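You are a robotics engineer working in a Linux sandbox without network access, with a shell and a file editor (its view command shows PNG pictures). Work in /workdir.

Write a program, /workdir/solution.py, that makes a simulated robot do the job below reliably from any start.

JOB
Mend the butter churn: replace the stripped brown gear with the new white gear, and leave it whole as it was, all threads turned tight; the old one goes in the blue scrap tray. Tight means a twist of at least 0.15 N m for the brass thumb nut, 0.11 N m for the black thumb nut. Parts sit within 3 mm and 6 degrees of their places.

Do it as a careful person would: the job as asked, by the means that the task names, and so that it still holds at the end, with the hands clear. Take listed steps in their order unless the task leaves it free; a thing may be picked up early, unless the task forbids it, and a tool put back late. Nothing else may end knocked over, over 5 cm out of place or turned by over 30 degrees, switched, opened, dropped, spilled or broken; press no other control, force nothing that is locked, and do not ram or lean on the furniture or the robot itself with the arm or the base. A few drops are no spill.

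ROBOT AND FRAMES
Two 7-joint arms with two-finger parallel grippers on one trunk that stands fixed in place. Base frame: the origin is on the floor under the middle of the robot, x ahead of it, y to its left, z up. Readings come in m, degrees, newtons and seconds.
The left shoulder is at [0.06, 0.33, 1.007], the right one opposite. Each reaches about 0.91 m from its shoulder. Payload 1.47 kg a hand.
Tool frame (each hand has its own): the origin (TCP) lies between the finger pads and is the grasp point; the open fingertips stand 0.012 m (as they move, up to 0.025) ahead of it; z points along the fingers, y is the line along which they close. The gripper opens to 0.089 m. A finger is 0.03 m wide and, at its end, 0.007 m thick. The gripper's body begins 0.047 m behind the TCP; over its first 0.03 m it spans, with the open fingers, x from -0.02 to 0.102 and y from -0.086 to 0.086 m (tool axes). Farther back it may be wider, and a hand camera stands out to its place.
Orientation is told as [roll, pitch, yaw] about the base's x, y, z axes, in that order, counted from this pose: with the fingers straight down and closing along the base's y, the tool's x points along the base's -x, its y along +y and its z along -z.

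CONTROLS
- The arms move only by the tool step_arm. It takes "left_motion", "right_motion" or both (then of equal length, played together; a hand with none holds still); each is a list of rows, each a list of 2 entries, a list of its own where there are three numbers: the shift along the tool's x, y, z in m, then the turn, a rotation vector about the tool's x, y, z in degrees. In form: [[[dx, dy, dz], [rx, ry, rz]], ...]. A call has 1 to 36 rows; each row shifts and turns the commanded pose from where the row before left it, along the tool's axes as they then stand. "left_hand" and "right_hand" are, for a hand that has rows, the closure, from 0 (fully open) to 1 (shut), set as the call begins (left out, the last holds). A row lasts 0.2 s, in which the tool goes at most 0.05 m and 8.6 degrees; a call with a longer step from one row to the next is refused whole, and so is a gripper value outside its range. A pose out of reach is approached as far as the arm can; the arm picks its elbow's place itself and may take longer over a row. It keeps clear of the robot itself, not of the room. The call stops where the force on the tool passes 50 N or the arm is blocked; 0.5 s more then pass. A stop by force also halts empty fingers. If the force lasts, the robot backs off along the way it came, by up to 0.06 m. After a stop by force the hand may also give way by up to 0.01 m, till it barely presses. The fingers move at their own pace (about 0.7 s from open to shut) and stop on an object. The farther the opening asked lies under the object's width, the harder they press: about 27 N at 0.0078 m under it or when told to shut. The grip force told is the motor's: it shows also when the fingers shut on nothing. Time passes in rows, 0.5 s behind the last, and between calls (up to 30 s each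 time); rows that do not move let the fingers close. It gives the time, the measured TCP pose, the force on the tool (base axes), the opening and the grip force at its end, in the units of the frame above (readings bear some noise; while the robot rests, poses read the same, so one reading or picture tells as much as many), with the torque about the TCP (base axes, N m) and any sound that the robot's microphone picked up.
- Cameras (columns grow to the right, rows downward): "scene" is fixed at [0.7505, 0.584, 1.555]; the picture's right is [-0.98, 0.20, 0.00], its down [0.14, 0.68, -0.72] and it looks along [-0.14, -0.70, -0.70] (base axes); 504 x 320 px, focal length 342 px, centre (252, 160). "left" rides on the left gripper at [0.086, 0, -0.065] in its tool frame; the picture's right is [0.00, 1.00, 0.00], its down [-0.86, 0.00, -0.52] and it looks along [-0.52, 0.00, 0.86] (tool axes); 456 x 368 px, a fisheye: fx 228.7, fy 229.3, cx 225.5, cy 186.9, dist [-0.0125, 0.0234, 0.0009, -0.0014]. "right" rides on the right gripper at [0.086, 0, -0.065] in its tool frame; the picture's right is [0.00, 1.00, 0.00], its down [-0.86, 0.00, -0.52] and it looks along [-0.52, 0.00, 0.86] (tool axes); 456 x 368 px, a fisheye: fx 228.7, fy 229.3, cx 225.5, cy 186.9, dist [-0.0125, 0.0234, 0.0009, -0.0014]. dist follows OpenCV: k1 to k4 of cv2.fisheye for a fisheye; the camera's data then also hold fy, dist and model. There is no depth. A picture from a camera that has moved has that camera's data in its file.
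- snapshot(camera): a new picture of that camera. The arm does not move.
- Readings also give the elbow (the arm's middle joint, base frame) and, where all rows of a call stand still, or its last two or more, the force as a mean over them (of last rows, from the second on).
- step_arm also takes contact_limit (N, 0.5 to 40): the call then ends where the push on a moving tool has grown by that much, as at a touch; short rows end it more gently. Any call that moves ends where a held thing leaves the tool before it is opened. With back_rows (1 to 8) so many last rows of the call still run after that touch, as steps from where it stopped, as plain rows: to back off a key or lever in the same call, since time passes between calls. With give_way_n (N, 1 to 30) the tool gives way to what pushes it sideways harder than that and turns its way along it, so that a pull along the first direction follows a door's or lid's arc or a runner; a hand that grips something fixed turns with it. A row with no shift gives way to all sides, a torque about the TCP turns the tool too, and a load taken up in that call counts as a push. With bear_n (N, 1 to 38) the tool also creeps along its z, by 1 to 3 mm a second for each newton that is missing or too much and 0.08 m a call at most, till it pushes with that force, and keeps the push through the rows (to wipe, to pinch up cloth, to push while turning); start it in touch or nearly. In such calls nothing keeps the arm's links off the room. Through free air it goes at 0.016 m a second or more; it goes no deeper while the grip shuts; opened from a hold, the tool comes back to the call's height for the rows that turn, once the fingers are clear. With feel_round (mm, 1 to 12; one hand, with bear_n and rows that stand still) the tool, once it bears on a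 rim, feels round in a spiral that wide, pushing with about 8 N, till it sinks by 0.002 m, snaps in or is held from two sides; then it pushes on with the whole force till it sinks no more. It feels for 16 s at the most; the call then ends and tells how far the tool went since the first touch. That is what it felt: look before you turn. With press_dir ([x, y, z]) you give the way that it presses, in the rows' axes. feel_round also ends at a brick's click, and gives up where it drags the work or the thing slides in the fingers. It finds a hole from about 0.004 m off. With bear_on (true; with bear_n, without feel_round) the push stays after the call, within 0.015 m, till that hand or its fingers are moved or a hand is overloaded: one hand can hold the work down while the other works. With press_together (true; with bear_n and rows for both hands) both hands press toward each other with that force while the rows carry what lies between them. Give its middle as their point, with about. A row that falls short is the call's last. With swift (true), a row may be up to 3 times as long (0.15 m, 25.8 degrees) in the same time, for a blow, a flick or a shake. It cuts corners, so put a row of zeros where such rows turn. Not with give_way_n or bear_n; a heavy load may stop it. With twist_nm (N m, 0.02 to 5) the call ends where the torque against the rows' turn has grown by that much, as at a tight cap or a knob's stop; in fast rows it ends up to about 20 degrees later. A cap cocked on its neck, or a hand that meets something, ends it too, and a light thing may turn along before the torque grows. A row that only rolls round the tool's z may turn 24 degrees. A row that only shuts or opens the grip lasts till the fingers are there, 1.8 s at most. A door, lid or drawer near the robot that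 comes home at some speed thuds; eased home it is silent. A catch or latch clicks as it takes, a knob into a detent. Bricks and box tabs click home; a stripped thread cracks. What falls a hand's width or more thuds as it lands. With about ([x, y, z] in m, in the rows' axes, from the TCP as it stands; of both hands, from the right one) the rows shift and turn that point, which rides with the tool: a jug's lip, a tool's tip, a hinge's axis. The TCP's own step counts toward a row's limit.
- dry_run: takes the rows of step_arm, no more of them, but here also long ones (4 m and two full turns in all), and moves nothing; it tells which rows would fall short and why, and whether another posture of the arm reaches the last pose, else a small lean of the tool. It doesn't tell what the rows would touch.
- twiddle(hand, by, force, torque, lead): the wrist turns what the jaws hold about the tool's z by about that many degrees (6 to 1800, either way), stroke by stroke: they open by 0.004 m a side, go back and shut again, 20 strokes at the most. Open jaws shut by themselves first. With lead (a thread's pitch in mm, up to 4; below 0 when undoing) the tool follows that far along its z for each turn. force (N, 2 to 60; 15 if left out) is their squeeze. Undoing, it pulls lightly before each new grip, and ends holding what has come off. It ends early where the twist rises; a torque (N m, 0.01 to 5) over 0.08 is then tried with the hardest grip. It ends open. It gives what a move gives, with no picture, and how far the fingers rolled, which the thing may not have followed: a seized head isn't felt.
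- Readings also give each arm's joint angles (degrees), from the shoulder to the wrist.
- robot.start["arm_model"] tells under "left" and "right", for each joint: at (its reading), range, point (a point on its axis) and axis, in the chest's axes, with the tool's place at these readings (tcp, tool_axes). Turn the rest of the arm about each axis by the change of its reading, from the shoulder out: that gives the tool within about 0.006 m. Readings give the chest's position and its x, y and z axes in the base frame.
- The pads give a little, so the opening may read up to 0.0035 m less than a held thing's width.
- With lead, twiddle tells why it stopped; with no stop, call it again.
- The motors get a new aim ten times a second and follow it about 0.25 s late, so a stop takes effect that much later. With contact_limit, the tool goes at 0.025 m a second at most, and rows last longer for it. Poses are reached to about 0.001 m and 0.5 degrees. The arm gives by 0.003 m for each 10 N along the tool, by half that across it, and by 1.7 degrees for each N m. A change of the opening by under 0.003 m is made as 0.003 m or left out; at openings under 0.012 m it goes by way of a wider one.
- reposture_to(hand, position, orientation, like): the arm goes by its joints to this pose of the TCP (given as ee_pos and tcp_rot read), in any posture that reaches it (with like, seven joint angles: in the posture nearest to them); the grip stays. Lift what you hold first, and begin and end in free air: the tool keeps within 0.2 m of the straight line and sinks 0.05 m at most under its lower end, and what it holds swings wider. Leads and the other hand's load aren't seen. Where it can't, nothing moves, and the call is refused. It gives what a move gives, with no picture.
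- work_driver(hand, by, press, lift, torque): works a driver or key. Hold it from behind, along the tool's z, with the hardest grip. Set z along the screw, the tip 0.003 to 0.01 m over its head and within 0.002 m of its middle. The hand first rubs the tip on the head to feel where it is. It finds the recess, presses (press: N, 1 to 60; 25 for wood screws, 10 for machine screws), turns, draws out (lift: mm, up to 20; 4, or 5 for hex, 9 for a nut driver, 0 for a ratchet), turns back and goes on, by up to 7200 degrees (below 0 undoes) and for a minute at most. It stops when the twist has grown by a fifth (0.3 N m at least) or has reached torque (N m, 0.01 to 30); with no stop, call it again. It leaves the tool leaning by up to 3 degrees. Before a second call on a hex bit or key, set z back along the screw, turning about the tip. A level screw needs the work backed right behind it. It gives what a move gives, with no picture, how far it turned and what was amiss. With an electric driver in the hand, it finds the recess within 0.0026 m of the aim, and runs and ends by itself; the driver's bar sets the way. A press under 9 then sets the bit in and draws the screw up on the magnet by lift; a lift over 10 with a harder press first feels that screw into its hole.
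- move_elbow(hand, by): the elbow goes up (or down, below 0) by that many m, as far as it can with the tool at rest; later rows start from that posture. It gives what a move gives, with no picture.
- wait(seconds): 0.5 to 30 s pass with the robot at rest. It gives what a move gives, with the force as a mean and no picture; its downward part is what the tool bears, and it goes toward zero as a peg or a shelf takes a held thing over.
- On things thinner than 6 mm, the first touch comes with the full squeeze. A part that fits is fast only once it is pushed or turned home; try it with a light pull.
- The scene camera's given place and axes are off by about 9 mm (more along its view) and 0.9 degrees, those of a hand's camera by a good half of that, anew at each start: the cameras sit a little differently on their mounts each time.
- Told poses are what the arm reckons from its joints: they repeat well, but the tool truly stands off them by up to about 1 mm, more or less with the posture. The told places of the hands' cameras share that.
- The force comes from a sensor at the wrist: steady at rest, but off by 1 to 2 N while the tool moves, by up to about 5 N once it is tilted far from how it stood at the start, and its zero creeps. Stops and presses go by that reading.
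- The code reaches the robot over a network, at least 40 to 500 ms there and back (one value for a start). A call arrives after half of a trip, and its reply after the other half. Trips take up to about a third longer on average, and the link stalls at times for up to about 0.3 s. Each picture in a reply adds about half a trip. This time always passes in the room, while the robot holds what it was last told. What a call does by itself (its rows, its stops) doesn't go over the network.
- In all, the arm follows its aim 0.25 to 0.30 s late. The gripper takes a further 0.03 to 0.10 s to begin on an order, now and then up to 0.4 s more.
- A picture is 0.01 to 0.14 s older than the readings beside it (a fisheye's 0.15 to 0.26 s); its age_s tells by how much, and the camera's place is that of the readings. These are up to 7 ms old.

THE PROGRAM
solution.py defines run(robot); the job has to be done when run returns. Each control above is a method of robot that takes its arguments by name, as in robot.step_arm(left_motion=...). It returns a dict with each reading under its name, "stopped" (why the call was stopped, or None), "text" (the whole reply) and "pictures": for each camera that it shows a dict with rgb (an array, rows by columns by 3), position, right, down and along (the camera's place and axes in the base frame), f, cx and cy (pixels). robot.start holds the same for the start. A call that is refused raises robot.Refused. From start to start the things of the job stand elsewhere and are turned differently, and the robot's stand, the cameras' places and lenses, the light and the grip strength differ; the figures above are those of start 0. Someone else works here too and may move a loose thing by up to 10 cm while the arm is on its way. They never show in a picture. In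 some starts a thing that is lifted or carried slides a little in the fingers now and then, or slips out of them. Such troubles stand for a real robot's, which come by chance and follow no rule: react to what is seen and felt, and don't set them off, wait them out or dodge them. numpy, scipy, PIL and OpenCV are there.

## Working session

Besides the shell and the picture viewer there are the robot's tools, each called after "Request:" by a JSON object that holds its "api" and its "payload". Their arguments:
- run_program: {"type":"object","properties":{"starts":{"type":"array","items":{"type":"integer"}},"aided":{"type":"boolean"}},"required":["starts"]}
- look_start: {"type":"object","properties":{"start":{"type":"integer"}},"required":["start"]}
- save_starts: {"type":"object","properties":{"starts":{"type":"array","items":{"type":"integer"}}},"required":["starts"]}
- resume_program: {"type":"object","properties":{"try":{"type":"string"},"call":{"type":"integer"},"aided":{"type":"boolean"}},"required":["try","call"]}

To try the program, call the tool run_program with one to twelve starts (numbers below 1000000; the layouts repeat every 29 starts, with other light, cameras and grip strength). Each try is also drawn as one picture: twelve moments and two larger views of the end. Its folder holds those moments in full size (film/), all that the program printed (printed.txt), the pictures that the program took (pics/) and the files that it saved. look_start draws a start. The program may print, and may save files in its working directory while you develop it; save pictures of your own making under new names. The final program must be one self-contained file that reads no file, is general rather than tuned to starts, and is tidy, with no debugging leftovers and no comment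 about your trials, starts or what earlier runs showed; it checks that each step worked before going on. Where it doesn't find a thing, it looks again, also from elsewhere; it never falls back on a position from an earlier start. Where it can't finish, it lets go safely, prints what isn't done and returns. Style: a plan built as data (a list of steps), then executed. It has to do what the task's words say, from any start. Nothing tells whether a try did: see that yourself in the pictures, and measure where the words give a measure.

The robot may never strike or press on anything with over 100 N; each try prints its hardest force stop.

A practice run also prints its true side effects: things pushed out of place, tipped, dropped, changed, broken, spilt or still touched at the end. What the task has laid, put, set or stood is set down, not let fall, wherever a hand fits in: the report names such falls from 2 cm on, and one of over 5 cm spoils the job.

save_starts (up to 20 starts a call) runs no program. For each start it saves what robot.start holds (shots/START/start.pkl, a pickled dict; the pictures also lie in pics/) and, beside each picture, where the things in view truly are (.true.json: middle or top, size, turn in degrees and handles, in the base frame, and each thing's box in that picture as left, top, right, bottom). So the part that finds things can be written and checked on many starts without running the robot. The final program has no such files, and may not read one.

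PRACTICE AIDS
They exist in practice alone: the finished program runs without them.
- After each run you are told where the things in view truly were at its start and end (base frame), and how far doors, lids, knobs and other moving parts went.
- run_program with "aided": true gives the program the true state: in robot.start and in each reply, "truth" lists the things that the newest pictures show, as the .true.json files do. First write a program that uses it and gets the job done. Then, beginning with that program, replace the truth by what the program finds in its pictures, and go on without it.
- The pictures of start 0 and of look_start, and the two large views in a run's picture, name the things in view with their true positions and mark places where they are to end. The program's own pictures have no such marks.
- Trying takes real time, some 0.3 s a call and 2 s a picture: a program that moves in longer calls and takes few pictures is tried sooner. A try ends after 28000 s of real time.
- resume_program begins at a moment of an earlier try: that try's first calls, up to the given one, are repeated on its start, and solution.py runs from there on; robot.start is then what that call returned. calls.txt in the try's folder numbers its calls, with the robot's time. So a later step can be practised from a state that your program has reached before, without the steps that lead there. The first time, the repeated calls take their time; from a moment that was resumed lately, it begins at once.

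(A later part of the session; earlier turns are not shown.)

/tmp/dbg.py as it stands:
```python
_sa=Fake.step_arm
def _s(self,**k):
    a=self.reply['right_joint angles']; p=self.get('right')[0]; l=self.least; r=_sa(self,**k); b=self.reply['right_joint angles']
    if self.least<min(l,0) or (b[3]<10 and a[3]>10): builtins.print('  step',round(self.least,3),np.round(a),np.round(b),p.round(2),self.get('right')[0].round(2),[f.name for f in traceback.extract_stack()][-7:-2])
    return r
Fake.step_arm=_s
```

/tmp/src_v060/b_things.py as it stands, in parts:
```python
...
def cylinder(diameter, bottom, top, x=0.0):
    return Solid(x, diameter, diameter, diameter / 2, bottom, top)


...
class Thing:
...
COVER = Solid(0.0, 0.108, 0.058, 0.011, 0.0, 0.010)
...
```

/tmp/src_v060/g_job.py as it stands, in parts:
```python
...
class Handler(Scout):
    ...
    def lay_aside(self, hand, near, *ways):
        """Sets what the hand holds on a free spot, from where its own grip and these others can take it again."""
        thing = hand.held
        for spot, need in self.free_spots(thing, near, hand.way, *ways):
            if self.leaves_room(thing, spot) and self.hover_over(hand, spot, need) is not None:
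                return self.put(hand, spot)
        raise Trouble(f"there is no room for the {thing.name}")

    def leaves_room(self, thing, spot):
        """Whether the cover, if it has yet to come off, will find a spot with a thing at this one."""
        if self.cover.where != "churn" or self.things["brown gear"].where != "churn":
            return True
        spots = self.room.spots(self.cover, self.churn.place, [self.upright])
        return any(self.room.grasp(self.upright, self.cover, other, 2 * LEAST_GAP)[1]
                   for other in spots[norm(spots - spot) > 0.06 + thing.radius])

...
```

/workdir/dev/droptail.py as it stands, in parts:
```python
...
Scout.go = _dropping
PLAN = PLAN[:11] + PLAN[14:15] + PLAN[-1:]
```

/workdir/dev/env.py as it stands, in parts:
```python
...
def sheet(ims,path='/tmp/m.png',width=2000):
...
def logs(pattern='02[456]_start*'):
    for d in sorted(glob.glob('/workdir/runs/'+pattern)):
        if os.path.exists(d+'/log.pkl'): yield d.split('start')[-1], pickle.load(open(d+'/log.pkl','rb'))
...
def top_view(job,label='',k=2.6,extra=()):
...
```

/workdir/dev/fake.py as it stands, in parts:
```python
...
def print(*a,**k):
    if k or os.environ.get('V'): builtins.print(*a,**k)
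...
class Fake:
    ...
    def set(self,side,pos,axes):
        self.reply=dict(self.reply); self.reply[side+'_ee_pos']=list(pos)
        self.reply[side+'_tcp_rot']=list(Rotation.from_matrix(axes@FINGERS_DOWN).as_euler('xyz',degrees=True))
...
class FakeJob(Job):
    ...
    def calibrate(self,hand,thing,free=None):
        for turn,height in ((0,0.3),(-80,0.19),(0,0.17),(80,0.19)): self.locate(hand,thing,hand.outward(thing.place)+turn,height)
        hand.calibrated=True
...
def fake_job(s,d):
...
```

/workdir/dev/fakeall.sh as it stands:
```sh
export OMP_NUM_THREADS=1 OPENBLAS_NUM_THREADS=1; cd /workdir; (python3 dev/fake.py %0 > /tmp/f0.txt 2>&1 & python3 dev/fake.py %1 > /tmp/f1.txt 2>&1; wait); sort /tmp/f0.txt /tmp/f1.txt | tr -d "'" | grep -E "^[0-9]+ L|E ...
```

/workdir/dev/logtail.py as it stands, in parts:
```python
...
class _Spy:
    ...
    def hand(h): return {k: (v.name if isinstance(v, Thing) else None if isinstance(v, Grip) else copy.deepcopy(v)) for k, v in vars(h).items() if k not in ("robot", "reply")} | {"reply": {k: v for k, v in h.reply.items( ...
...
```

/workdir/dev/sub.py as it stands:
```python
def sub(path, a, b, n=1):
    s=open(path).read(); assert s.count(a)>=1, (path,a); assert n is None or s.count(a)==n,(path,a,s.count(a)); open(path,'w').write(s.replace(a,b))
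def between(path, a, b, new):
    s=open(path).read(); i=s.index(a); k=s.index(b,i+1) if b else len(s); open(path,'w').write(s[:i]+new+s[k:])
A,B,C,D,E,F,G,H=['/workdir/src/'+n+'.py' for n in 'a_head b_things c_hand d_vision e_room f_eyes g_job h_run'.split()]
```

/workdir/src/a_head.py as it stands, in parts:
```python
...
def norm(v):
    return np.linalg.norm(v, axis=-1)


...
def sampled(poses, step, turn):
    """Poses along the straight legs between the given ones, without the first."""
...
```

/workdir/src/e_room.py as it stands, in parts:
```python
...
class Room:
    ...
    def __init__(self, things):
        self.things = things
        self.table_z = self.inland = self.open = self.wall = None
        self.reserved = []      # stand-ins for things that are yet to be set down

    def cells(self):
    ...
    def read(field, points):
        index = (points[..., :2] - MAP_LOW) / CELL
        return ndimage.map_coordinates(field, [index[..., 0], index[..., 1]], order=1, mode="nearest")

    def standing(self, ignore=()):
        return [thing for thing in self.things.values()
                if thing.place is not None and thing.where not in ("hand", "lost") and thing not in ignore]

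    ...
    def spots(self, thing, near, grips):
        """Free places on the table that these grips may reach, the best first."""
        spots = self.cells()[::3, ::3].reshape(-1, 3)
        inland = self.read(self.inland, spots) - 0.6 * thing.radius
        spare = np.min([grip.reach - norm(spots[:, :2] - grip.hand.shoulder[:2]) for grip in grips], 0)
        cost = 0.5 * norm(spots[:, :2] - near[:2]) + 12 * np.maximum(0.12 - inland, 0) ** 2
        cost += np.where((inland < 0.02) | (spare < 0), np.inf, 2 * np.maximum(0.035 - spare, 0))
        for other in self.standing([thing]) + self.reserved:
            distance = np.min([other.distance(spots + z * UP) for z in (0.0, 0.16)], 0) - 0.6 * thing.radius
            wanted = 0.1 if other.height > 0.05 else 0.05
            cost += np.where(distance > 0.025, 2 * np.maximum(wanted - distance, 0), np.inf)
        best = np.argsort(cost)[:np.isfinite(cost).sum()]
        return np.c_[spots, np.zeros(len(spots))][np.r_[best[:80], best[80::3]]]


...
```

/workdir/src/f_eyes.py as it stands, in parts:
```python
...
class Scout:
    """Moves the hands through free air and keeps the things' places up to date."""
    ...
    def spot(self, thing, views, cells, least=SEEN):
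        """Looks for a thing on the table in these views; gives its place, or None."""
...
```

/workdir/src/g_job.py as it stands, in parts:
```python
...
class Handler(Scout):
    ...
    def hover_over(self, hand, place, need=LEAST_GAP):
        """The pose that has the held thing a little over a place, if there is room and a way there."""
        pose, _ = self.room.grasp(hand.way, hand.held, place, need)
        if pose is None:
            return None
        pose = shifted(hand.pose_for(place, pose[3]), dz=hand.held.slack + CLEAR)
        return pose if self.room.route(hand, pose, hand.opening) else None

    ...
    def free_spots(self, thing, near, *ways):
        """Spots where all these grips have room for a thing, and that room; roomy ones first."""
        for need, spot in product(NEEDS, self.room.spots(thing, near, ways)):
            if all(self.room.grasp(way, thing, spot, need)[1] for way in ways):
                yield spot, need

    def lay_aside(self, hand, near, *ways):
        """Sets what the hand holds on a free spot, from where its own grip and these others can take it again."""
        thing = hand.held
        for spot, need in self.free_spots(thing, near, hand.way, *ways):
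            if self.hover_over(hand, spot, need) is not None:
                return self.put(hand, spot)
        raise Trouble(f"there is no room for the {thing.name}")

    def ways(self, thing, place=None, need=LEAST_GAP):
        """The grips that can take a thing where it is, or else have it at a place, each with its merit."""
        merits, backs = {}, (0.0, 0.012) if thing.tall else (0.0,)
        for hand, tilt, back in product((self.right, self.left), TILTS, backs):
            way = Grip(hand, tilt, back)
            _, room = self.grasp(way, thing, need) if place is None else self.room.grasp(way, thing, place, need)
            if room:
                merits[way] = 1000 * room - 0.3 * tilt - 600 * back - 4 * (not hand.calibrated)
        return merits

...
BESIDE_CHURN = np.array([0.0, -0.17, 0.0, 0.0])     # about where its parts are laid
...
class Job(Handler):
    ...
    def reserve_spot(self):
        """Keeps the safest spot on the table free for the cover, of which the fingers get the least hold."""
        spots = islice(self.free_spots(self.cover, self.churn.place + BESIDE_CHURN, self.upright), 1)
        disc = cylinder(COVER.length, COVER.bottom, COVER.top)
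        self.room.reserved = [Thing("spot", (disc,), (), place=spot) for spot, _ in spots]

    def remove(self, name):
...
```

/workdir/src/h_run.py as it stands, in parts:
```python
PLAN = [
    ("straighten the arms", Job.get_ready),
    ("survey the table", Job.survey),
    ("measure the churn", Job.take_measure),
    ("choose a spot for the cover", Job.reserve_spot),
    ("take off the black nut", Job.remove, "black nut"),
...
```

```bash
cd /workdir; cat > dev/inland.py <<'E'
import sys
args=sys.argv[1:]; sys.argv=sys.argv[:1]
exec(open('/workdir/dev/fake.py').read())
_travel=Scout.travel
REC=[]
def travel(self,hand,path,**o):
    if hand.held:
        P=sampled([hand.aim,*path],0.01,5.0); I=self.room.read(self.room.inland,P)
        REC.append(f'{hand.held.name[:5]} {len(P)}cm {I.min()*100:.0f}/{I.mean()*100:.0f}/{I[-1]*100:.0f}')
    return _travel(self,hand,path,**o)
Scout.travel=travel
seen=set()
for s,d in logs():
    L=int(s)%29
    if L in seen or (L%2!=int(args[0]) if len(args)==1 else str(L) not in args): continue
    seen.add(L); REC.clear(); job=fake_job(s,d); res=[]
    job.calibrate(job.right,job.churn)
    try:
        for title,step,*a in PLAN[3:8]:
            getattr(FakeJob,step.__name__)(job,*a); res=res or [t.place for t in job.room.reserved]
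    except Trouble as e: REC.append(str(e))
    cv2.imwrite(f'/tmp/top{L:02d}.png',top_view(job,f'L{L}',k=1.5,extra=res))
    builtins.print(f'L{L:02d}',[r[:2].round(2) for r in res],job.cover.place[:2].round(2),REC,flush=True)
E
cat > dev/inland.sh <<'E'
export OMP_NUM_THREADS=1 OPENBLAS_NUM_THREADS=1; cd /workdir; (python3 dev/inland.py 0 > /tmp/i0.txt 2>&1 & python3 dev/inland.py 1 > /tmp/i1.txt 2>&1; wait); sort /tmp/i0.txt /tmp/i1.txt | tr -d "'" | sed 's/array//'
python3 -c "
exec(open('/workdir/dev/env.py').read())
sheet([cv2.imread(f) for f in sorted(glob.glob('/tmp/top??.png'))],width=1900)"
E
bash dev/inland.sh
```

```text
L00 [([ 0.67, -0.41])] [ 0.67 -0.41] [black 59cm 8/9/9, crank 35cm 8/15/16, brass 52cm 10/13/14, cover 44cm 9/13/14]
L01 [([0.64, 0.02])] [0.64 0.02] [black 37cm 6/8/6, crank 35cm 13/15/16, brass 53cm 5/8/5, cover 42cm 8/10/8]
L02 [([ 0.7 , -0.55])] [ 0.7  -0.55] [black 71cm 8/11/8, crank 39cm 17/17/17, brass 58cm 7/11/7, cover 41cm 16/17/16]
L03 [([ 0.67, -0.34])] [ 0.67 -0.34] [black 58cm 10/11/11, crank 42cm 10/15/15, brass 60cm 8/14/18, cover 52cm 9/12/14]
L04 [([0.64, 0.01])] [0.64 0.01] [black 51cm 0/6/3, crank 55cm 7/11/7, brass 37cm 5/10/5, cover 46cm 12/13/12]
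L05 [([ 0.72, -0.43])] [ 0.72 -0.43] [black 52cm 8/8/9, crank 41cm 8/9/9, brass 62cm 6/8/6, cover 43cm 10/13/14]
L06 [([ 0.6 , -0.04])] [ 0.7  -0.24] [black 54cm 2/9/6, there is no room for the crank]
L07 [([ 0.7 , -0.44])] [ 0.71 -0.45] [black 57cm 5/8/5, crank 48cm 10/11/10, brass 60cm 5/9/5, cover 48cm 13/15/15]
L08 [([ 0.67, -0.34])] [ 0.67 -0.34] [black 52cm 7/15/22, crank 46cm 5/9/8, brass 50cm 5/8/5, cover 50cm 14/14/14]
L09 [([ 0.63, -0.4 ])] [0.62 0.08] [black 45cm 8/9/8, crank 36cm 11/13/13, brass 42cm 4/8/4, cover 50cm 5/8/5]
L10 [([ 0.69, -0.34])] [ 0.69 -0.36] [black 56cm 7/10/7, crank 42cm 9/11/9, brass 61cm 14/17/17, cover 44cm 15/15/15]
L11 [([ 0.66, -0.34])] [ 0.64 -0.34] [black 65cm 9/11/12, crank 44cm 9/13/14, brass 58cm 6/7/6, cover 44cm 9/11/12]
L12 [([ 0.64, -0.52])] [ 0.63 -0.52] [black 41cm 11/13/11, crank 44cm 15/16/15, brass 62cm 12/15/12, cover 45cm 11/12/11]
L13 [([ 0.73, -0.32])] [ 0.73 -0.33] [black 53cm 10/11/10, crank 48cm 15/16/17, brass 50cm 10/13/14, cover 48cm 15/16/15]
L14 [([ 0.75, -0.38])] [ 0.74 -0.39] [black 41cm 13/14/15, crank 41cm 13/14/15, brass 52cm 11/14/11, cover 41cm 15/17/18]
L15 [([ 0.67, -0.37])] [ 0.67 -0.39] [black 56cm 6/9/6, crank 44cm 7/10/7, brass 63cm 10/13/10, cover 46cm 13/15/15]
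L16 [([ 0.66, -0.4 ])] [ 0.66 -0.4 ] [black 58cm 9/11/9, crank 48cm 16/16/16, brass 59cm 13/15/19, cover 48cm 13/14/13]
L17 [([ 0.72, -0.4 ])] [ 0.73 -0.4 ] [black 59cm 7/9/7, crank 42cm 7/10/7, brass 47cm 4/8/4, cover 47cm 12/14/16]
L18 [([ 0.67, -0.4 ])] [ 0.67 -0.4 ] [black 44cm 2/9/6, crank 52cm 7/12/7, brass 62cm 12/16/12, cover 56cm 15/16/15]
L19 [([ 0.67, -0.46])] [ 0.67 -0.46] [black 62cm 5/9/5, crank 49cm 11/12/11, brass 61cm 15/16/15, cover 42cm 13/14/13]
L20 [([ 0.72, -0.32])] [ 0.72 -0.32] [black 60cm 6/8/6, crank 42cm 4/8/8, brass 68cm 3/6/3, cover 43cm 13/14/15]
L21 [([ 0.72, -0.47])] [ 0.71 -0.47] [black 41cm 9/12/9, crank 49cm 12/13/12, brass 54cm 11/15/16, cover 50cm 13/15/20]
L22 [([ 0.67, -0.37])] [ 0.67 -0.36] [black 66cm 8/10/8, crank 50cm 13/17/14, brass 51cm 5/9/5, cover 53cm 14/14/15]
L23 [([ 0.67, -0.32])] [ 0.67 -0.32] [black 54cm 11/15/16, crank 45cm 9/11/12, brass 60cm 11/15/16, cover 48cm 13/14/15]
L24 [([ 0.72, -0.25])] [ 0.66 -0.06] [black 64cm 9/9/9, there is no room for the crank]
L25 [([ 0.66, -0.37])] [ 0.64 -0.37] [black 53cm 10/14/15, crank 35cm 10/17/20, brass 60cm 9/10/9, cover 43cm 11/12/12]
L26 [([ 0.7 , -0.44])] [ 0.7  -0.44] [black 57cm 9/11/9, crank 47cm 9/14/9, brass 50cm 7/12/7, cover 43cm 16/17/16]
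L27 [([ 0.66, -0.56])] [ 0.65 -0.56] [black 59cm 7/10/7, crank 47cm 11/12/11, brass 70cm 7/11/7, cover 53cm 13/13/13]
L28 [([ 0.67, -0.35])] [ 0.67 -0.35] [black 54cm 10/11/12, crank 46cm 10/14/14, brass 50cm 12/17/22, cover 45cm 11/13/15]
```

View /tmp/m.png

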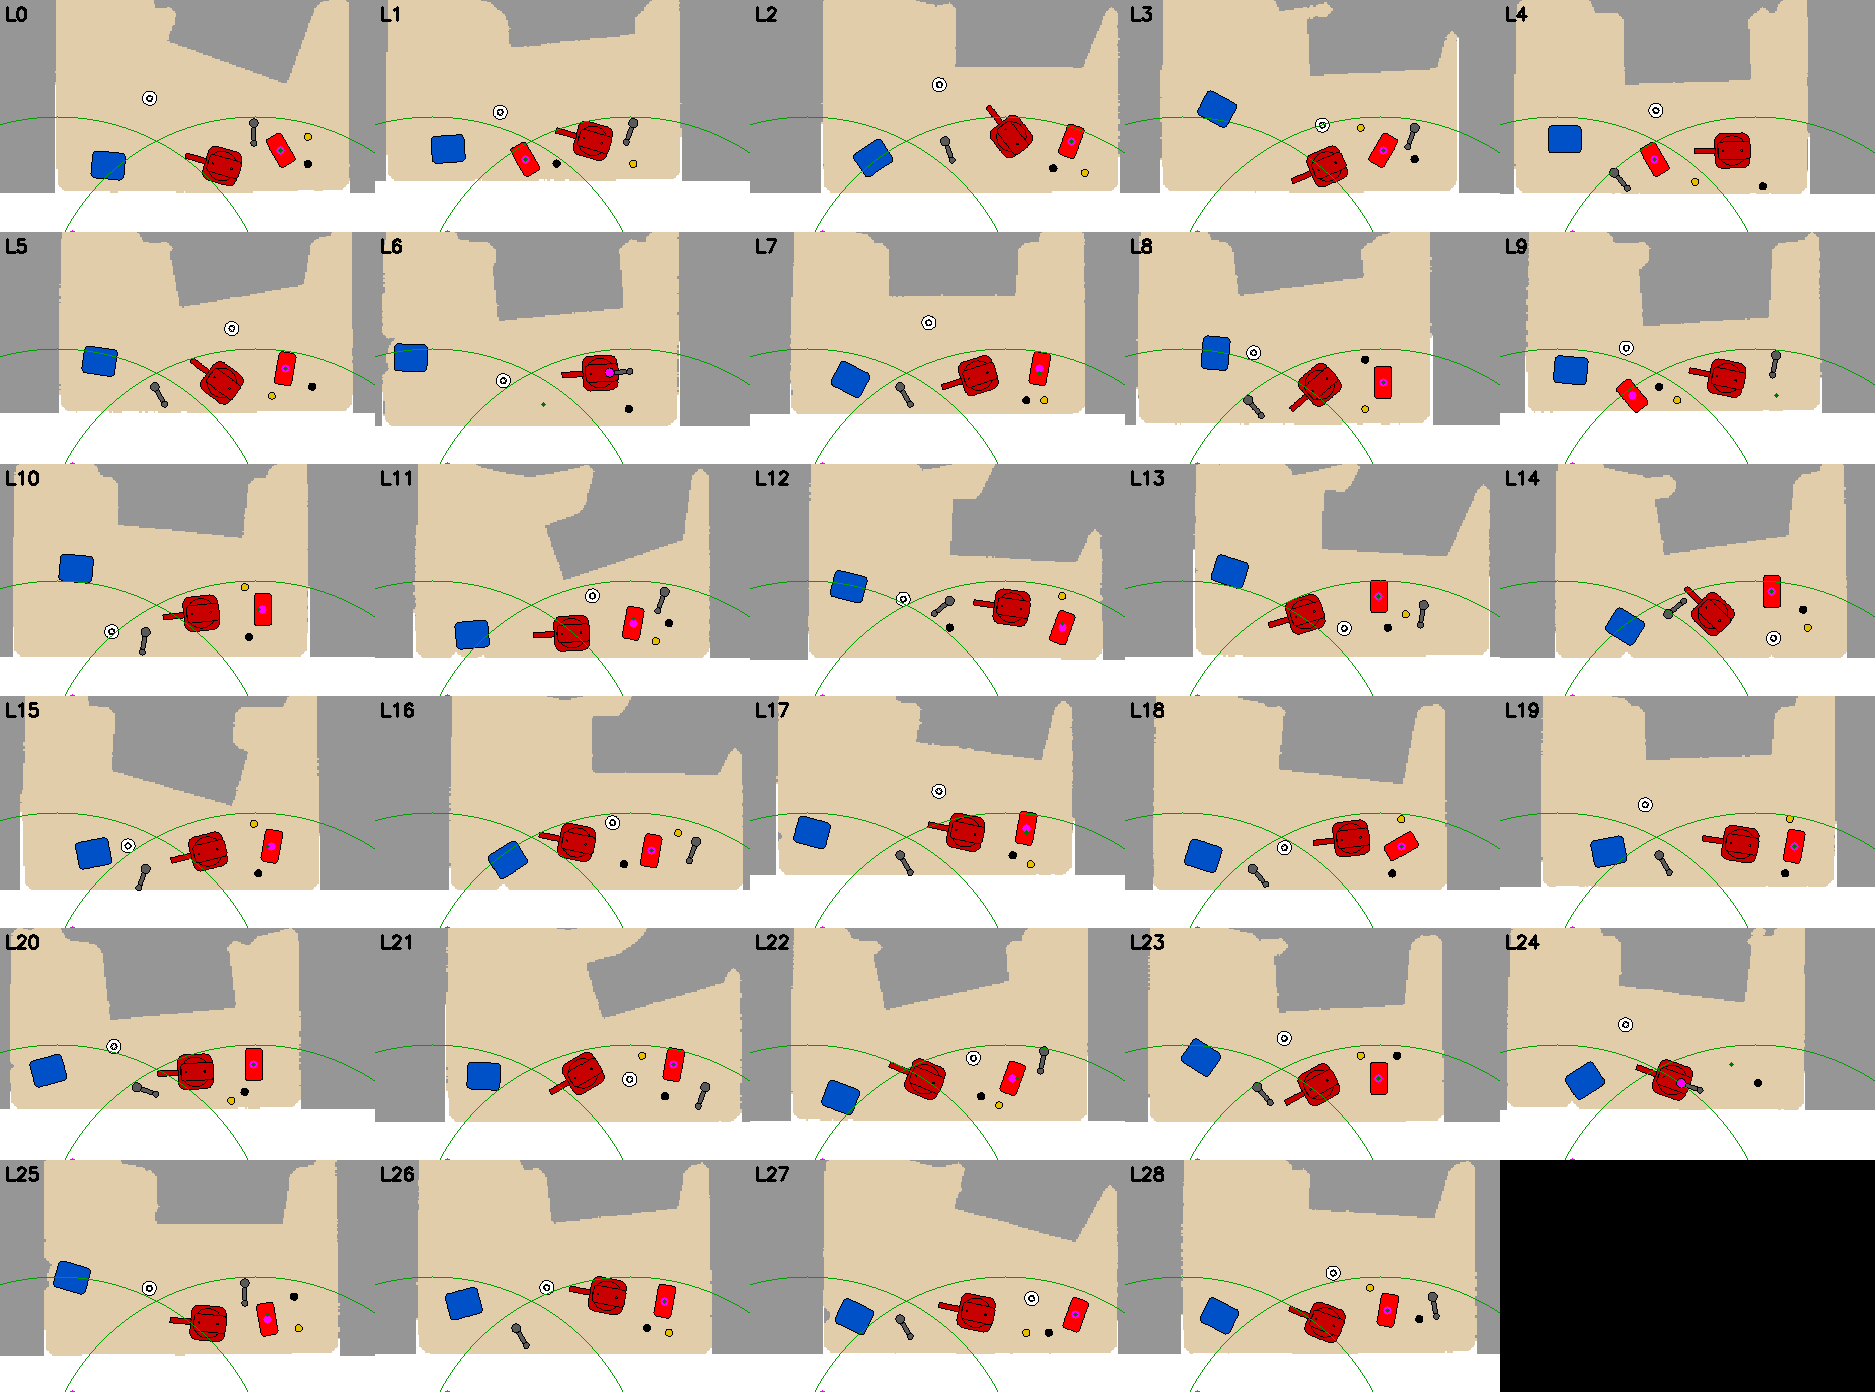

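```bash
cd /workdir; cat > /tmp/e.py <<'E'
exec(open('dev/sub.py').read())
sub(E,'''        self.reserved = []      # stand-ins for things that are yet to be set down
''','''        self.reserved = []      # spots that had better stay free
''')
sub(E,'''        for other in self.standing([thing]) + self.reserved:
''','''        for spot in self.reserved:
            cost += 4 * np.maximum(0.1 + 0.6 * thing.radius - norm(spots - spot[:3]), 0)
        for other in self.standing([thing]):
''')
sub(G,'''            if self.hover_over(hand, spot, need) is not None:
''','''            if self.leaves_room(thing, spot) and self.hover_over(hand, spot, need) is not None:
''')
old=open('/tmp/src_v060/g_job.py').read(); i=old.index('    def leaves_room('); k=old.index('    def ways(')
sub(G,'    def ways(',old[i:k]+'    def ways(')
sub(G,'''        spots = islice(self.free_spots(self.cover, self.churn.place + BESIDE_CHURN, self.upright), 1)
        disc = cylinder(COVER.length, COVER.bottom, COVER.top)
        self.room.reserved = [Thing("spot", (disc,), (), place=spot) for spot, _ in spots]
''','''        spots = self.free_spots(self.cover, self.churn.place + BESIDE_CHURN, self.upright)
        self.room.reserved = [spot for spot, _ in islice(spots, 1)]
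''')
E
python3 /tmp/e.py; sed -i 's/res=res or \[t.place for t in job.room.reserved\]/res=res or list(job.room.reserved)/' dev/inland.py; bash dev/inland.sh
```

```text
L00 [([ 0.67, -0.41])] [ 0.67 -0.41] [black 59cm 7/8/7, crank 36cm 8/16/17, brass 52cm 10/13/14, cover 44cm 9/13/14]
L01 [([0.64, 0.02])] [0.64 0.02] [black 37cm 6/8/6, crank 35cm 13/15/16, brass 53cm 5/8/5, cover 42cm 8/10/8]
L02 [([ 0.7 , -0.55])] [ 0.7  -0.55] [black 71cm 8/11/8, crank 39cm 17/17/17, brass 57cm 7/11/7, cover 41cm 16/17/16]
L03 [([ 0.67, -0.34])] [ 0.67 -0.34] [black 58cm 10/11/11, crank 42cm 10/15/15, brass 60cm 8/14/18, cover 50cm 9/13/14]
L04 [([0.64, 0.01])] [0.64 0.01] [black 51cm 0/6/3, crank 55cm 7/11/7, brass 35cm 4/8/4, cover 46cm 12/13/12]
L05 [([ 0.72, -0.43])] [ 0.72 -0.43] [black 52cm 8/8/9, crank 41cm 8/9/9, brass 62cm 6/8/6, cover 43cm 10/13/14]
L06 [([ 0.6 , -0.04])] [ 0.58 -0.02] [black 54cm 2/9/6, crank 45cm 14/16/18, brass 60cm 3/9/3, cover 41cm 6/10/6]
L07 [([ 0.7 , -0.44])] [ 0.7  -0.44] [black 55cm 5/8/5, crank 48cm 10/11/10, brass 50cm 4/8/4, cover 48cm 13/14/14]
L08 [([ 0.67, -0.34])] [ 0.67 -0.34] [black 60cm 12/14/22, crank 46cm 5/9/8, brass 50cm 5/8/5, cover 50cm 14/14/14]
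L09 [([ 0.63, -0.4 ])] [0.62 0.08] [black 45cm 8/9/8, crank 36cm 11/13/13, brass 42cm 4/8/4, cover 50cm 5/8/5]
L10 [([ 0.69, -0.34])] [ 0.76 -0.26] [black 56cm 6/9/6, crank 37cm 15/17/15, brass 43cm 6/9/6, cover 46cm 15/18/17]
L11 [([ 0.66, -0.34])] [ 0.65 -0.34] [black 59cm 9/10/10, crank 44cm 9/13/14, brass 58cm 5/7/5, cover 46cm 9/12/13]
L12 [([ 0.64, -0.52])] [ 0.64 -0.52] [black 44cm 0/7/3, crank 43cm 9/12/9, brass 64cm 10/14/10, cover 45cm 12/14/12]
L13 [([ 0.73, -0.32])] [ 0.73 -0.33] [black 53cm 10/11/10, crank 47cm 14/15/14, brass 55cm 10/14/14, cover 48cm 15/16/15]
L14 [([ 0.75, -0.38])] [ 0.74 -0.39] [black 41cm 13/14/15, crank 41cm 13/14/15, brass 52cm 11/14/11, cover 41cm 15/17/18]
L15 [([ 0.67, -0.37])] [0.58 0.08] [black 56cm 4/8/4, crank 38cm 12/14/14, brass 47cm 8/12/8, cover 47cm 6/9/6]
L16 [([ 0.66, -0.4 ])] [ 0.65 -0.4 ] [black 62cm 8/10/8, crank 48cm 16/16/16, brass 59cm 13/15/19, cover 48cm 14/14/14]
L17 [([ 0.72, -0.4 ])] [ 0.71 -0.4 ] [black 57cm 5/7/5, crank 42cm 7/10/7, brass 51cm 4/8/4, cover 45cm 11/13/14]
L18 [([ 0.67, -0.4 ])] [ 0.58 -0.13] [black 42cm 1/8/4, crank 37cm 12/15/12, brass 56cm 5/10/5, cover 39cm 6/10/6]
L19 [([ 0.67, -0.46])] [ 0.67 -0.46] [black 62cm 4/8/4, crank 49cm 11/12/11, brass 61cm 15/17/17, cover 42cm 14/14/14]
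L20 [([ 0.72, -0.32])] [0.63 0.05] [black 56cm 4/7/4, crank 36cm 13/15/16, brass 70cm 3/6/3, cover 44cm 6/8/6]
L21 [([ 0.72, -0.47])] [ 0.71 -0.48] [black 41cm 9/12/9, crank 50cm 9/14/9, brass 54cm 11/14/12, cover 50cm 13/15/19]
L22 [([ 0.67, -0.37])] [ 0.67 -0.36] [black 66cm 8/10/8, crank 50cm 13/17/14, brass 51cm 5/9/5, cover 53cm 14/14/15]
L23 [([ 0.67, -0.32])] [ 0.64 -0.31] [black 43cm 6/9/6, crank 40cm 14/17/16, brass 60cm 11/15/14, cover 50cm 12/12/12]
L24 [([ 0.72, -0.25])] [ 0.73 -0.24] [black 64cm 9/9/9, crank 42cm 9/14/16, brass 62cm 5/6/5, cover 43cm 10/15/16]
L25 [([ 0.66, -0.37])] [ 0.61 -0.37] [black 53cm 10/14/15, crank 38cm 10/17/20, brass 60cm 9/10/9, cover 46cm 9/9/9]
L26 [([ 0.7 , -0.44])] [ 0.7  -0.44] [black 57cm 9/11/9, crank 47cm 9/14/9, brass 50cm 7/12/7, cover 43cm 16/17/16]
L27 [([ 0.66, -0.56])] [ 0.65 -0.56] [black 59cm 7/10/7, crank 47cm 11/12/11, brass 70cm 7/11/7, cover 53cm 13/13/13]
L28 [([ 0.67, -0.35])] [ 0.67 -0.35] [black 54cm 10/11/12, crank 46cm 10/15/16, brass 50cm 12/17/22, cover 45cm 11/13/14]
```

View /tmp/m.png

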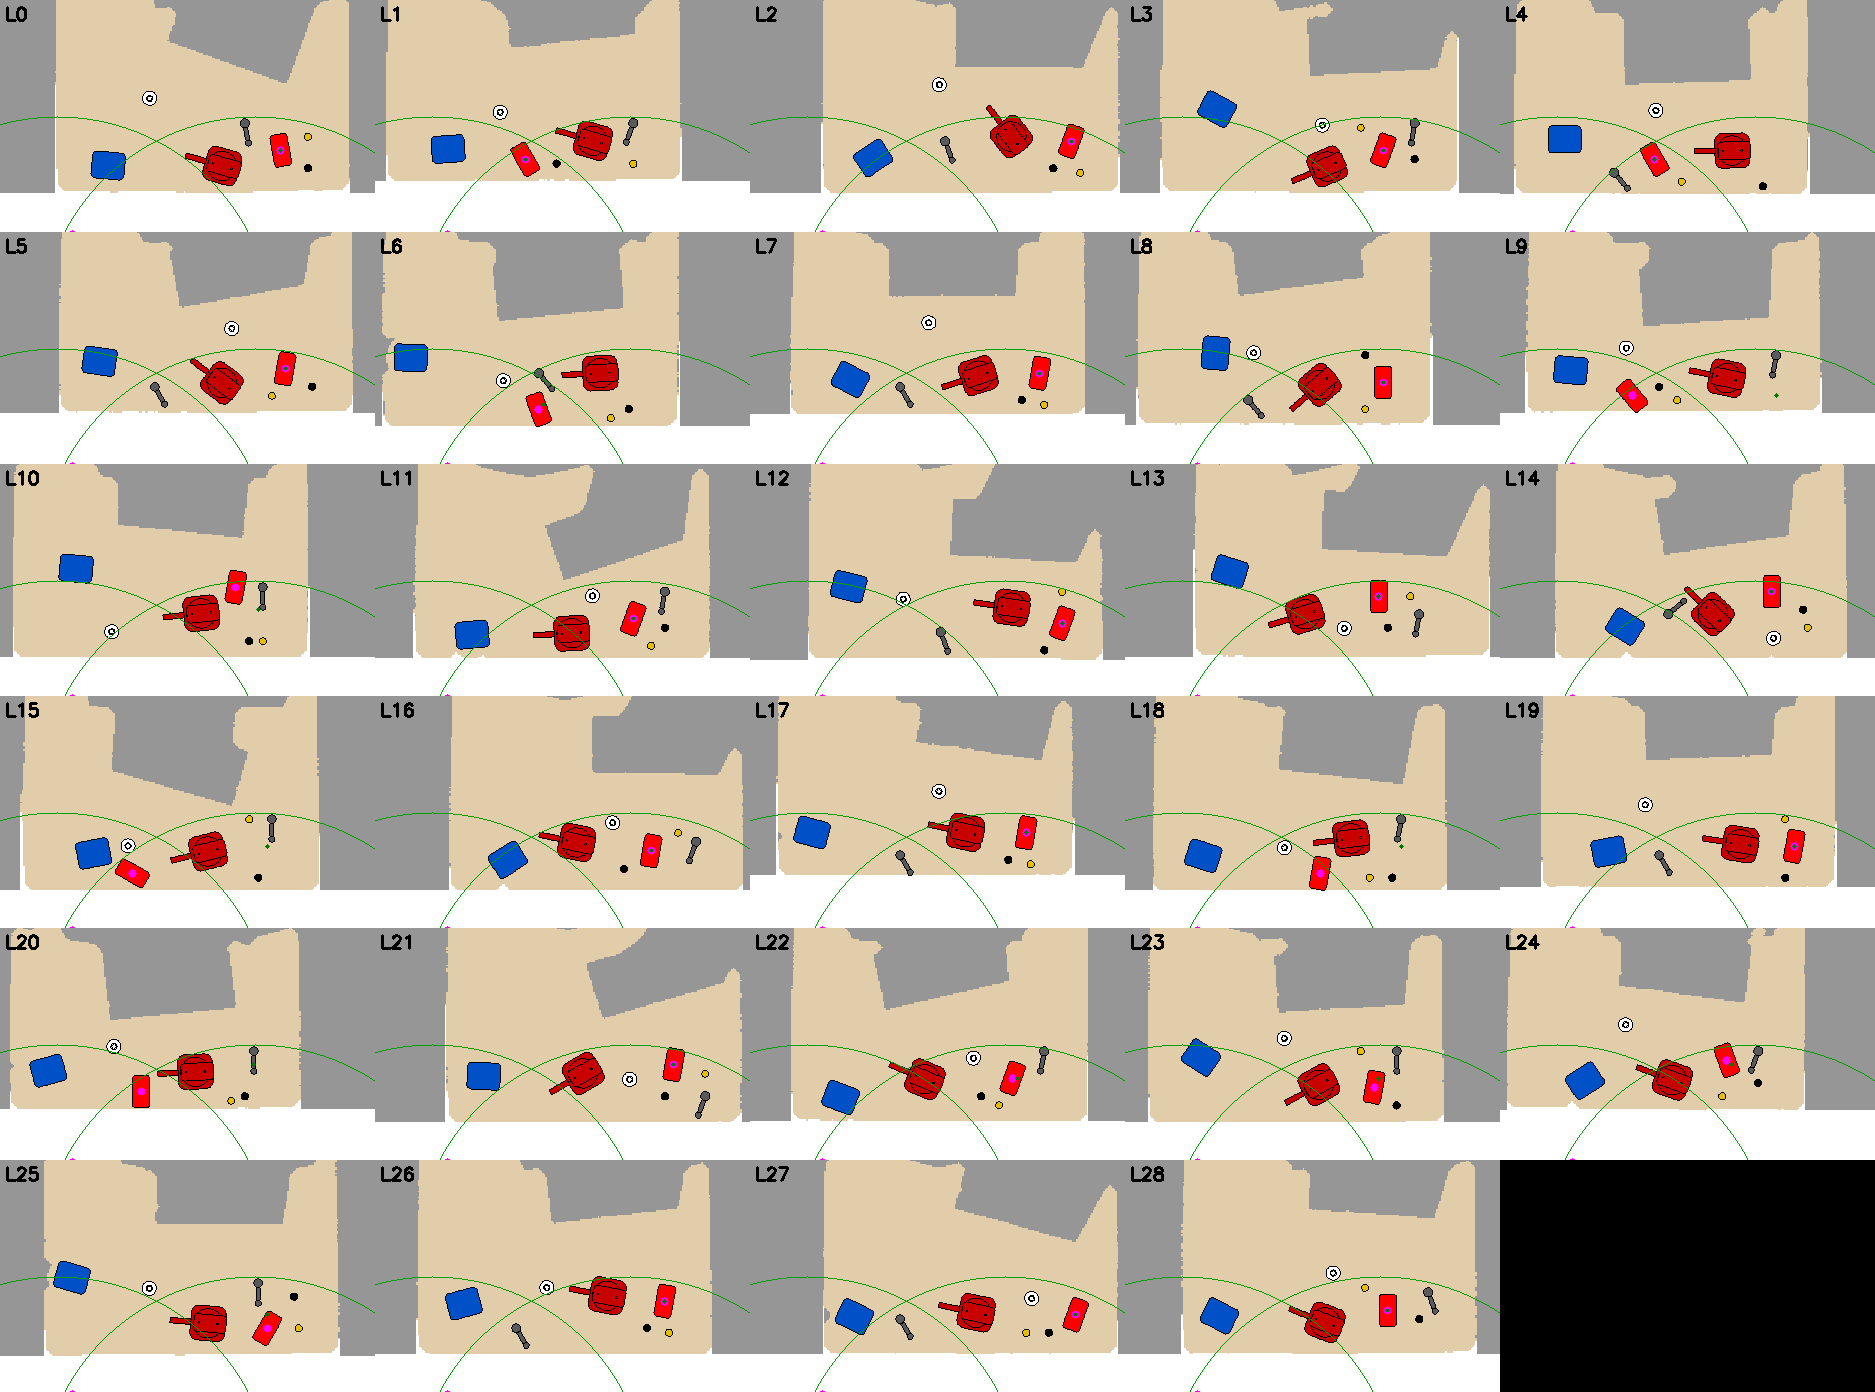

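```bash
cd /workdir; sed -i 's/PLAN = PLAN\[:11\] + PLAN\[14:15\]/PLAN = PLAN[:12] + PLAN[15:16]/' dev/droptail.py; bash dev/fakeall.sh | cut -c1-170; sed -n 1,40p dev/synth.py | cut -c1-180 | tail -22; sed -n 55,100p dev/upsets.py | cut -c1-200
```

```text
30 L1 ok [Er30>17, Er17>5, Er7>23, brown:l0/30, white:l16/30, Er29>7, Er7>-16, Er-31>-14, Er-14>4] rows 998 least 0.018 16s
31 L2 ok [brown:r8/30, white:r45/24, Er36>22, Er22>8, Er25>3] rows 927 least 0.010 10s
32 L3 ok [brown:l16/30, white:r8/13] rows 1082 least 0.014 11s
33 L4 ok [Er39>24, Er24>10, Er3>11, brown:l0/27, white:r31/30] rows 1046 least 0.006 16s
34 L5 ok [brown:l16/30, white:r31/29] rows 1041 least 0.016 13s
35 L6 ok [Er19>-1, brown:l45/30, white:l0/30, Er-3>8] rows 1096 least 0.014 18s
36 L7 ok [Er48>36, Er36>24, brown:l0/30, churn[ 0.  0. 30.], white:r45/18, churn[  0.0001  -0.     -30.    ]] rows 1188 least 0.027 14s
37 L8 ok [Er51>35, brown:l8/20, white:l8/30, Er43>21] rows 1081 least 0.015 14s
38 L9 ok [brown:l8/24, white:l16/30] rows 991 least 0.016 12s
39 L10 ok [Er46>33, Er43>27, Er27>11, Er-13>0, Er0>13, brown:l16/30, white:l0/30] rows 1053 least 0.017 13s
40 L11 ok [brown:l0/29] rows 1016 least 0.013 13s
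41 L12 ok [brown:l16/30, white:r8/30, Er32>14, Er14>-4] rows 1074 least 0.010 11s
42 L13 ok [brown:l31/30] rows 1014 least 0.098 10s
43 L14 ok [Er55>41, Er41>27, Er14>-3] rows 830 least 0.012 8s
44 L15 ok [brown:l0/21, white:l0/30] rows 1032 least 0.019 14s
45 L16 ok [] rows 870 least 0.036 10s
46 L17 ok [Er45>29, Er29>13, brown:l16/30, churn[-0.04 -0.05  0.  ], white:r45+/19, churn[0.0399 0.0499 0.    ]] rows 1180 least 0.025 18s
47 L18 ok [brown:l0/30, Er30>13, Er13>-5] rows 1013 least 0.014 13s
48 L19 ok [Er33>20, Er20>6, brown:l0/30, white:l24/30] rows 1055 least 0.023 13s
49 L20 ok [Er46>23, Er-1>-20, Er-8>-24, brown:r24/22, Er-14>-30, Er-30>-47, brown:l8/30, white:l8/30, white:r24/30, Er-54>-67] rows 1212 least 0.007 31s
50 L21 ok [Er12>-4, brown:r24/30, Er19>4, Er4>-11] rows 937 least 0.008 7s
51 L22 ok [brown:l0/29, Er42>21, Er21>1] rows 937 least 0.013 11s
52 L23 ok [brown:l0/30, white:l31/30, Er47>23] rows 1052 least 0.015 11s
53 L24 ok [Er51>38, Er38>25, brown:l0/30, white:l31/30, Er-5>17] rows 1026 least 0.022 15s
54 L25 ok [brown:l38/30, white:r16/30, Er26>9, Er9>-7, Er12>-1, Er-1>-14] rows 1053 least 0.010 13s
55 L26 ok [brown:l8/30, white:r16/30, Er48>26, Er26>4, Er22>1] rows 1062 least 0.011 10s
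56 L27 ok [brown:r16/30] rows 905 least 0.032 12s
57 L28 ok [brown:r24/30, white:r24/30, Er48>31, Er31>14] rows 918 least 0.026 10s
58 L0 ok [brown:r8/30, white:l38/30, Er25>2] rows 1003 least 0.009 12s
    job.tray.place=t; job.things['white gear'].place=g
def one(seed):
    rng=np.random.default_rng(seed); s,d=L[seed%29]; job=fake_job(s,d); layout(job,rng,seed); t0=time.time(); errs=[]; first=top_view(job,str(seed))
    job.calibrate(job.right,job.churn); ok=True
    for title,step,*a in PLAN[3:]:
        for _ in range(4):
            try: job.recover(); getattr(FakeJob,step.__name__)(job,*a); break
            except Trouble as e:
                errs.append(f'{title}: {e}')
                if os.environ.get('W'): builtins.print('   ',seed,e,'>'.join(f.name for f in traceback.extract_tb(e.__traceback__)[1:] if f.name!='go'))
        else: ok=False; break
    if errs: cv2.imwrite(f'/tmp/syn/{seed}.png',top_view(job,f'{seed} {title if not ok else "ok"}'))
    return ok,bool(errs),f"{seed} {'ok' if ok else 'FAIL'} {errs[:1]} {errs[1:][-1:]} {[n for n in job.notes if n[0]!='E']} least {job.robot.least:.3f} {time.time()-t0:.0f}s".repla
exec(open("/tmp/dbg.py").read()) if os.environ.get("D") else None
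seeds=list(map(int,sys.argv[2:])) if sys.argv[1]=='-' else range(int(sys.argv[1]),int(sys.argv[2])); os.system('rm -rf /tmp/syn; mkdir /tmp/syn')
R=list(map(one,seeds)) if len(seeds)==1 else Pool(2).map(one,seeds,1)
open('/tmp/syn.txt','w').write('\n'.join(r[2] for r in R))
for r in R:
    if r[1] or sys.argv[1]=='-': builtins.print(r[2])
builtins.print(sum(not r[0] for r in R),'failed,',sum(r[1] for r in R),'with trouble, of',len(R))
ims=[cv2.imread(f) for f in sorted(glob.glob('/tmp/syn/*.png'))]
if ims: sheet(ims[:12],'/tmp/syn.png',1960)
    f=sys._getframe(1).f_code.co_name
    over={'put':-dz-(self.held.slack+CLEAR if self.held else 0),'insert':0.011,'feel_top':0.012,'press_and_slide':0.01}.get(f,0)
    self.move(shifted(self.aim,dz=dz+over)); return over>0
Hand.feel=_feel
def steps(job,entries):
    for title,step,*a in entries:
        errs=[]
        for _ in range(4):
            try: job.recover(); getattr(UpsetJob,step.__name__)(job,*a); break
            except Trouble as e:
                errs.append(str(e))
                if os.environ.get('W'): builtins.print('   ',job.info,e,'>'.join(f.name for f in traceback.extract_tb(e.__traceback__)[1:] if f.name!='go'),getattr(job,'why',''))
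        else: return f'{title}: {errs[-1]}'
def one(a):
    s,d=a; job=fake_job(s,d); job.__class__=UpsetJob; job.calibrate(job.right,job.churn); out=[]
    for i,entry in list(enumerate(PLAN))[3:]:
        if len(entry)>2 and (MODE=='fall' or i>=7):
            for n in range(N):
                if CASES and f'{s}/{KEY[entry[1:]]}/{n}' not in CASES: continue
                j=copy.deepcopy(job); j.rng=np.random.default_rng([int(s),KEY[entry[1:]],n]); j.upset=(MODE,entry[2]); j.notes=[]; t=time.time()
                later=[e for e in PLAN[i+1:] if e[2:]==entry[2:]]
                try: err=steps(j,[entry]); 
                except Exception: err=traceback.format_exc()
                if not err and later and not j.upset:
                    k=PLAN.index(later[0])
                    try: err=steps(j,PLAN[i+1:k+1] if N<0 else [later[0]] if False else [e for e in PLAN[i+1:k+1]][-1:]) if False else probe(j,entry[2])
                    except Exception: err=traceback.format_exc()
                if not err and j.churn_home is not None:
                    err=steps(j,[('restore',Job.restore_churn)])
                if j.upset is None and j.info:
                    out.append((entry[2],bool(err),f'{s}/{KEY[entry[1:]]}/{n} {j.info} churn {j.churn.place[:2].round(2)} {j.notes and [x for x in j.notes if x[0]!="E"][:7]} {err} {time.time()-t:.0f}s
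                    if err: cv2.imwrite(f'/tmp/ups/{s}_{i}_{n}.png',top_view(j,f'{s} {i} {n} {entry[2]}',extra=[j.things[entry[2]].place]))
        assert not steps(job,[entry])
    return out
def probe(j,name):
    """can the part that was taken off be fetched again?"""
    for _ in range(3):
        try: j.bring_near(j.things[name]); j.pick(j.upright,j.things[name]); j.lay_aside(j.right,j.churn.place+[-0.03,-0.17,0,0]); return None
        except Trouble as e: err=f'later: {e}'
    return err
KEY={(Job.remove,'black nut'):3,(Job.remove,'crank'):4,(Job.remove,'brass nut'):5,(Job.remove,'cover'):6,(Job.scrap,'brown gear'):7,(Job.install,'white gear'):8,(Job.install,'cover'):10,(Job.install,'
exec(open("/tmp/dbg.py").read()) if os.environ.get("D") else None
CASES=sys.argv[3:]; MODE,N=sys.argv[1],int(sys.argv[2]); os.system('rm -rf /tmp/ups; mkdir /tmp/ups')
with Pool(2) as P: R=sum(P.map(one,[a for a in logs() if not CASES or any(c.startswith(a[0]+'/') for c in CASES)],1),[])
open('/tmp/ups.txt','w').write('\n'.join(r[2] for r in R))
for name in sorted({r[0] for r in R}): builtins.print(name,sum(r[1] for r in R if r[0]==name),'of',sum(r[0]==name for r in R))
```

```bash
cd /workdir; export OMP_NUM_THREADS=1 OPENBLAS_NUM_THREADS=1; sed -i "s/(MODE=='fall' or i>=7)/(MODE=='fall' or i>=8)/" dev/upsets.py; (python3 dev/synth.py 0 116 > /tmp/s.txt 2>&1; python3 dev/upsets.py move 2 > /tmp/u1.txt 2>&1; cp /tmp/ups.txt /tmp/ups_move.txt; python3 dev/upsets.py fall 1 > /tmp/u2.txt 2>&1; cp /tmp/ups.txt /tmp/ups_fall.txt); cut -c1-220 /tmp/s.txt /tmp/u1.txt /tmp/u2.txt
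```

```text
Still running in the background as job /tmp/bash_jobs.1000/1ef4a1d8e980 (pid 14457).
```

```bash
cut -c1-220 /tmp/s.txt /tmp/u1.txt
```

```text
0 failed, 0 with trouble, of 116
```

```bash
cut -c1-260 /tmp/u1.txt /tmp/u2.txt
```

```text
black nut 0 of 58
brass nut 0 of 58
brown gear 0 of 51
cover 0 of 58
crank 1 of 58
white gear 0 of 58
53/13/0 moved to [ 0.813 -0.411] churn [ 0.66 -0.05] [] fit the crank: the crank cant be brought where it has to go 12s
black nut 0 of 39
brass nut 1 of 39
brown gear 0 of 26
cover 3 of 40
crank 1 of 39
white gear 1 of 24
35/10/0 fell to [ 0.638 -0.35 ] flat churn [ 0.7  -0.23] [] fit the cover: the cover cant be brought where it has to go 8s
37/8/0 fell to [ 0.721 -0.021] lying 209 churn [ 0.66 -0.13] [white:l8/30, tip16>16.0, tip8>8.0, tip0>60.0] fit the white gear: the left hand has no clear way 19s
43/13/0 fell to [ 0.677 -0.029] lying 92 churn [ 0.67 -0.19] [tip-15>60.0] fit the crank: the left hand has no clear way 15s
49/5/0 fell to [ 0.619 -0.152] flat churn [ 0.69 -0.13] [] later: the brass nut cant be brought where it has to go 13s
49/6/0 fell to [0.629 0.027] flat churn [ 0.69 -0.13] [cover:r45/19, cover:r16/30, cover:r16/30] later: the right hand cant get at the cover 4s
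56/6/0 fell to [ 0.65  -0.396] flat churn [ 0.66 -0.23] [] later: the cover cant be brought where it has to go 15s
```

```bash
cd /workdir; python3 -c "
exec(open('/workdir/dev/env.py').read())
sheet([cv2.imread(f) for f in sorted(glob.glob('/tmp/ups/*.png'))],width=1960)"; sed -n 1,54p dev/upsets.py | cut -c1-220
```

```text
# planner-level test: parts that are moved or fall.  usage: upsets.py MODE N [PART]
import os; os.environ['OMP_NUM_THREADS']=os.environ['OPENBLAS_NUM_THREADS']='1'
__name__='x'; exec(open('/workdir/dev/fake.py').read()); __name__='__main__'
from multiprocessing import Pool
cv2.setNumThreads(1)
def free(job,thing,place,gap):
    pts=placed(thing.shell(0.008),place)
    return job.room.read(job.room.inland,place[None])[0]>0.015 and all(o.distance(pts).min()>gap for o in job.room.standing([thing]) if o.where!='churn')
class UpsetJob(FakeJob):
    upset=None; lying=None; info=''
    def locate(self,hand,thing,yaw=None,height=0.19):
        u=self.upset
        if u and u[0]=='move' and u[1]==thing.name and thing.where=='table':
            self.upset=None
            for _ in range(50):
                p=thing.place+np.r_[self.rng.uniform(0.055,0.1)*heading(self.rng.uniform(0,360))[:2],0,0]
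                if free(self,thing,p,0.03) and min(norm(p[:2]-h.shoulder[:2]) for h in (self.left,self.right))<max(0.8,min(norm(thing.place[:2]-h.shoulder[:2]) for h in (self.left,self.right))):
                    self.moves[thing.name]=p; self.info=f'moved to {p[:2].round(3)}'; break
        return FakeJob.locate(self,hand,thing,yaw,height)
    def go(self,hand,goal,opening=None,ignore=(),settle=0):
        u=self.upset; thing=hand.held
        if u and u[0]=='fall' and thing and u[1]==thing.name and norm(goal[:3]-hand.aim[:3])>0.06 and self.rng.random()<0.7:
            self.upset=None
            path=self.room.route(hand,goal,hand.opening,ignore); poses=sampled([hand.aim,*path],0.01,4.0); k=self.rng.integers(0,len(poses))
            hand.move(*poses[:k:3],poses[k]); at=hand.held_place; h=at[2]-0.74
            hand.move(poses[min(k+5,len(poses)-1)]); hand.give_up('lost'); hand.grip(wide_for(thing))
            lying=bool(thing.lies) and self.rng.random()<min(0.6,4*h)
            for n in range(200):
                p=np.r_[at[:2]+self.rng.normal(0,0.005+0.15*h+0.001*n,2),0.74,self.rng.uniform(0,360)]
                if free(self,thing,p,0.003+0.012*lying): break
            self.true=p; self.lying=thing.lies[0] if lying else None
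            self.info=f"fell to {p[:2].round(3)} {'lying %.0f'%p[3] if lying else 'flat'}"
            raise Trouble('slip')
        try: return FakeJob.go(self,hand,goal,opening,ignore,settle)
        except Trouble:
            self.why=('route' if self.room.route(hand,goal,max(hand.opening,opening or 0),ignore) is None else 'elbow',hand.aim.round(2),goal.round(2),self.room.gaps(hand,np.array([hand.aim,goal]),max(hand.opening,openin
    def retrieve(self,thing):
        if self.true is not None: thing.place,self.true=self.true,None
        return FakeJob.retrieve(self,thing)
    def lie_of(self,thing):
        self.locate(self.hand_near(thing),thing,height=0.16); return self.lying,thing.place.copy()
    def tip_back(self,thing,place):
        self.tilt0=None; r=FakeJob.tip_back(self,thing,place)
        if self.tilt0 is not None and self.tilt1-self.tilt0>50: self.lying=None
        self.notes.append(f'tip{self.tilt0}>{self.tilt1}'); return r
    def come_down(self,hand,thing,pose,distance):
        FakeJob.come_down(self,hand,thing,pose,distance); self.tilt0=round(float(-pose[4:]@heading(pose[3])[:2])); self.robot.width=max(thing.width*0.6,0.02)
    def put(self,hand,place,where='table'):
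        self.tilt1=hand.way.tilt; FakeJob.put(self,hand,place,where)
    true=None
_grip=Hand.grip
def _g(self,opening): return _grip(self,opening if opening>0 else self.robot.width)
Hand.grip=_g
def _feel(self,dz,force,step=0.003):
```

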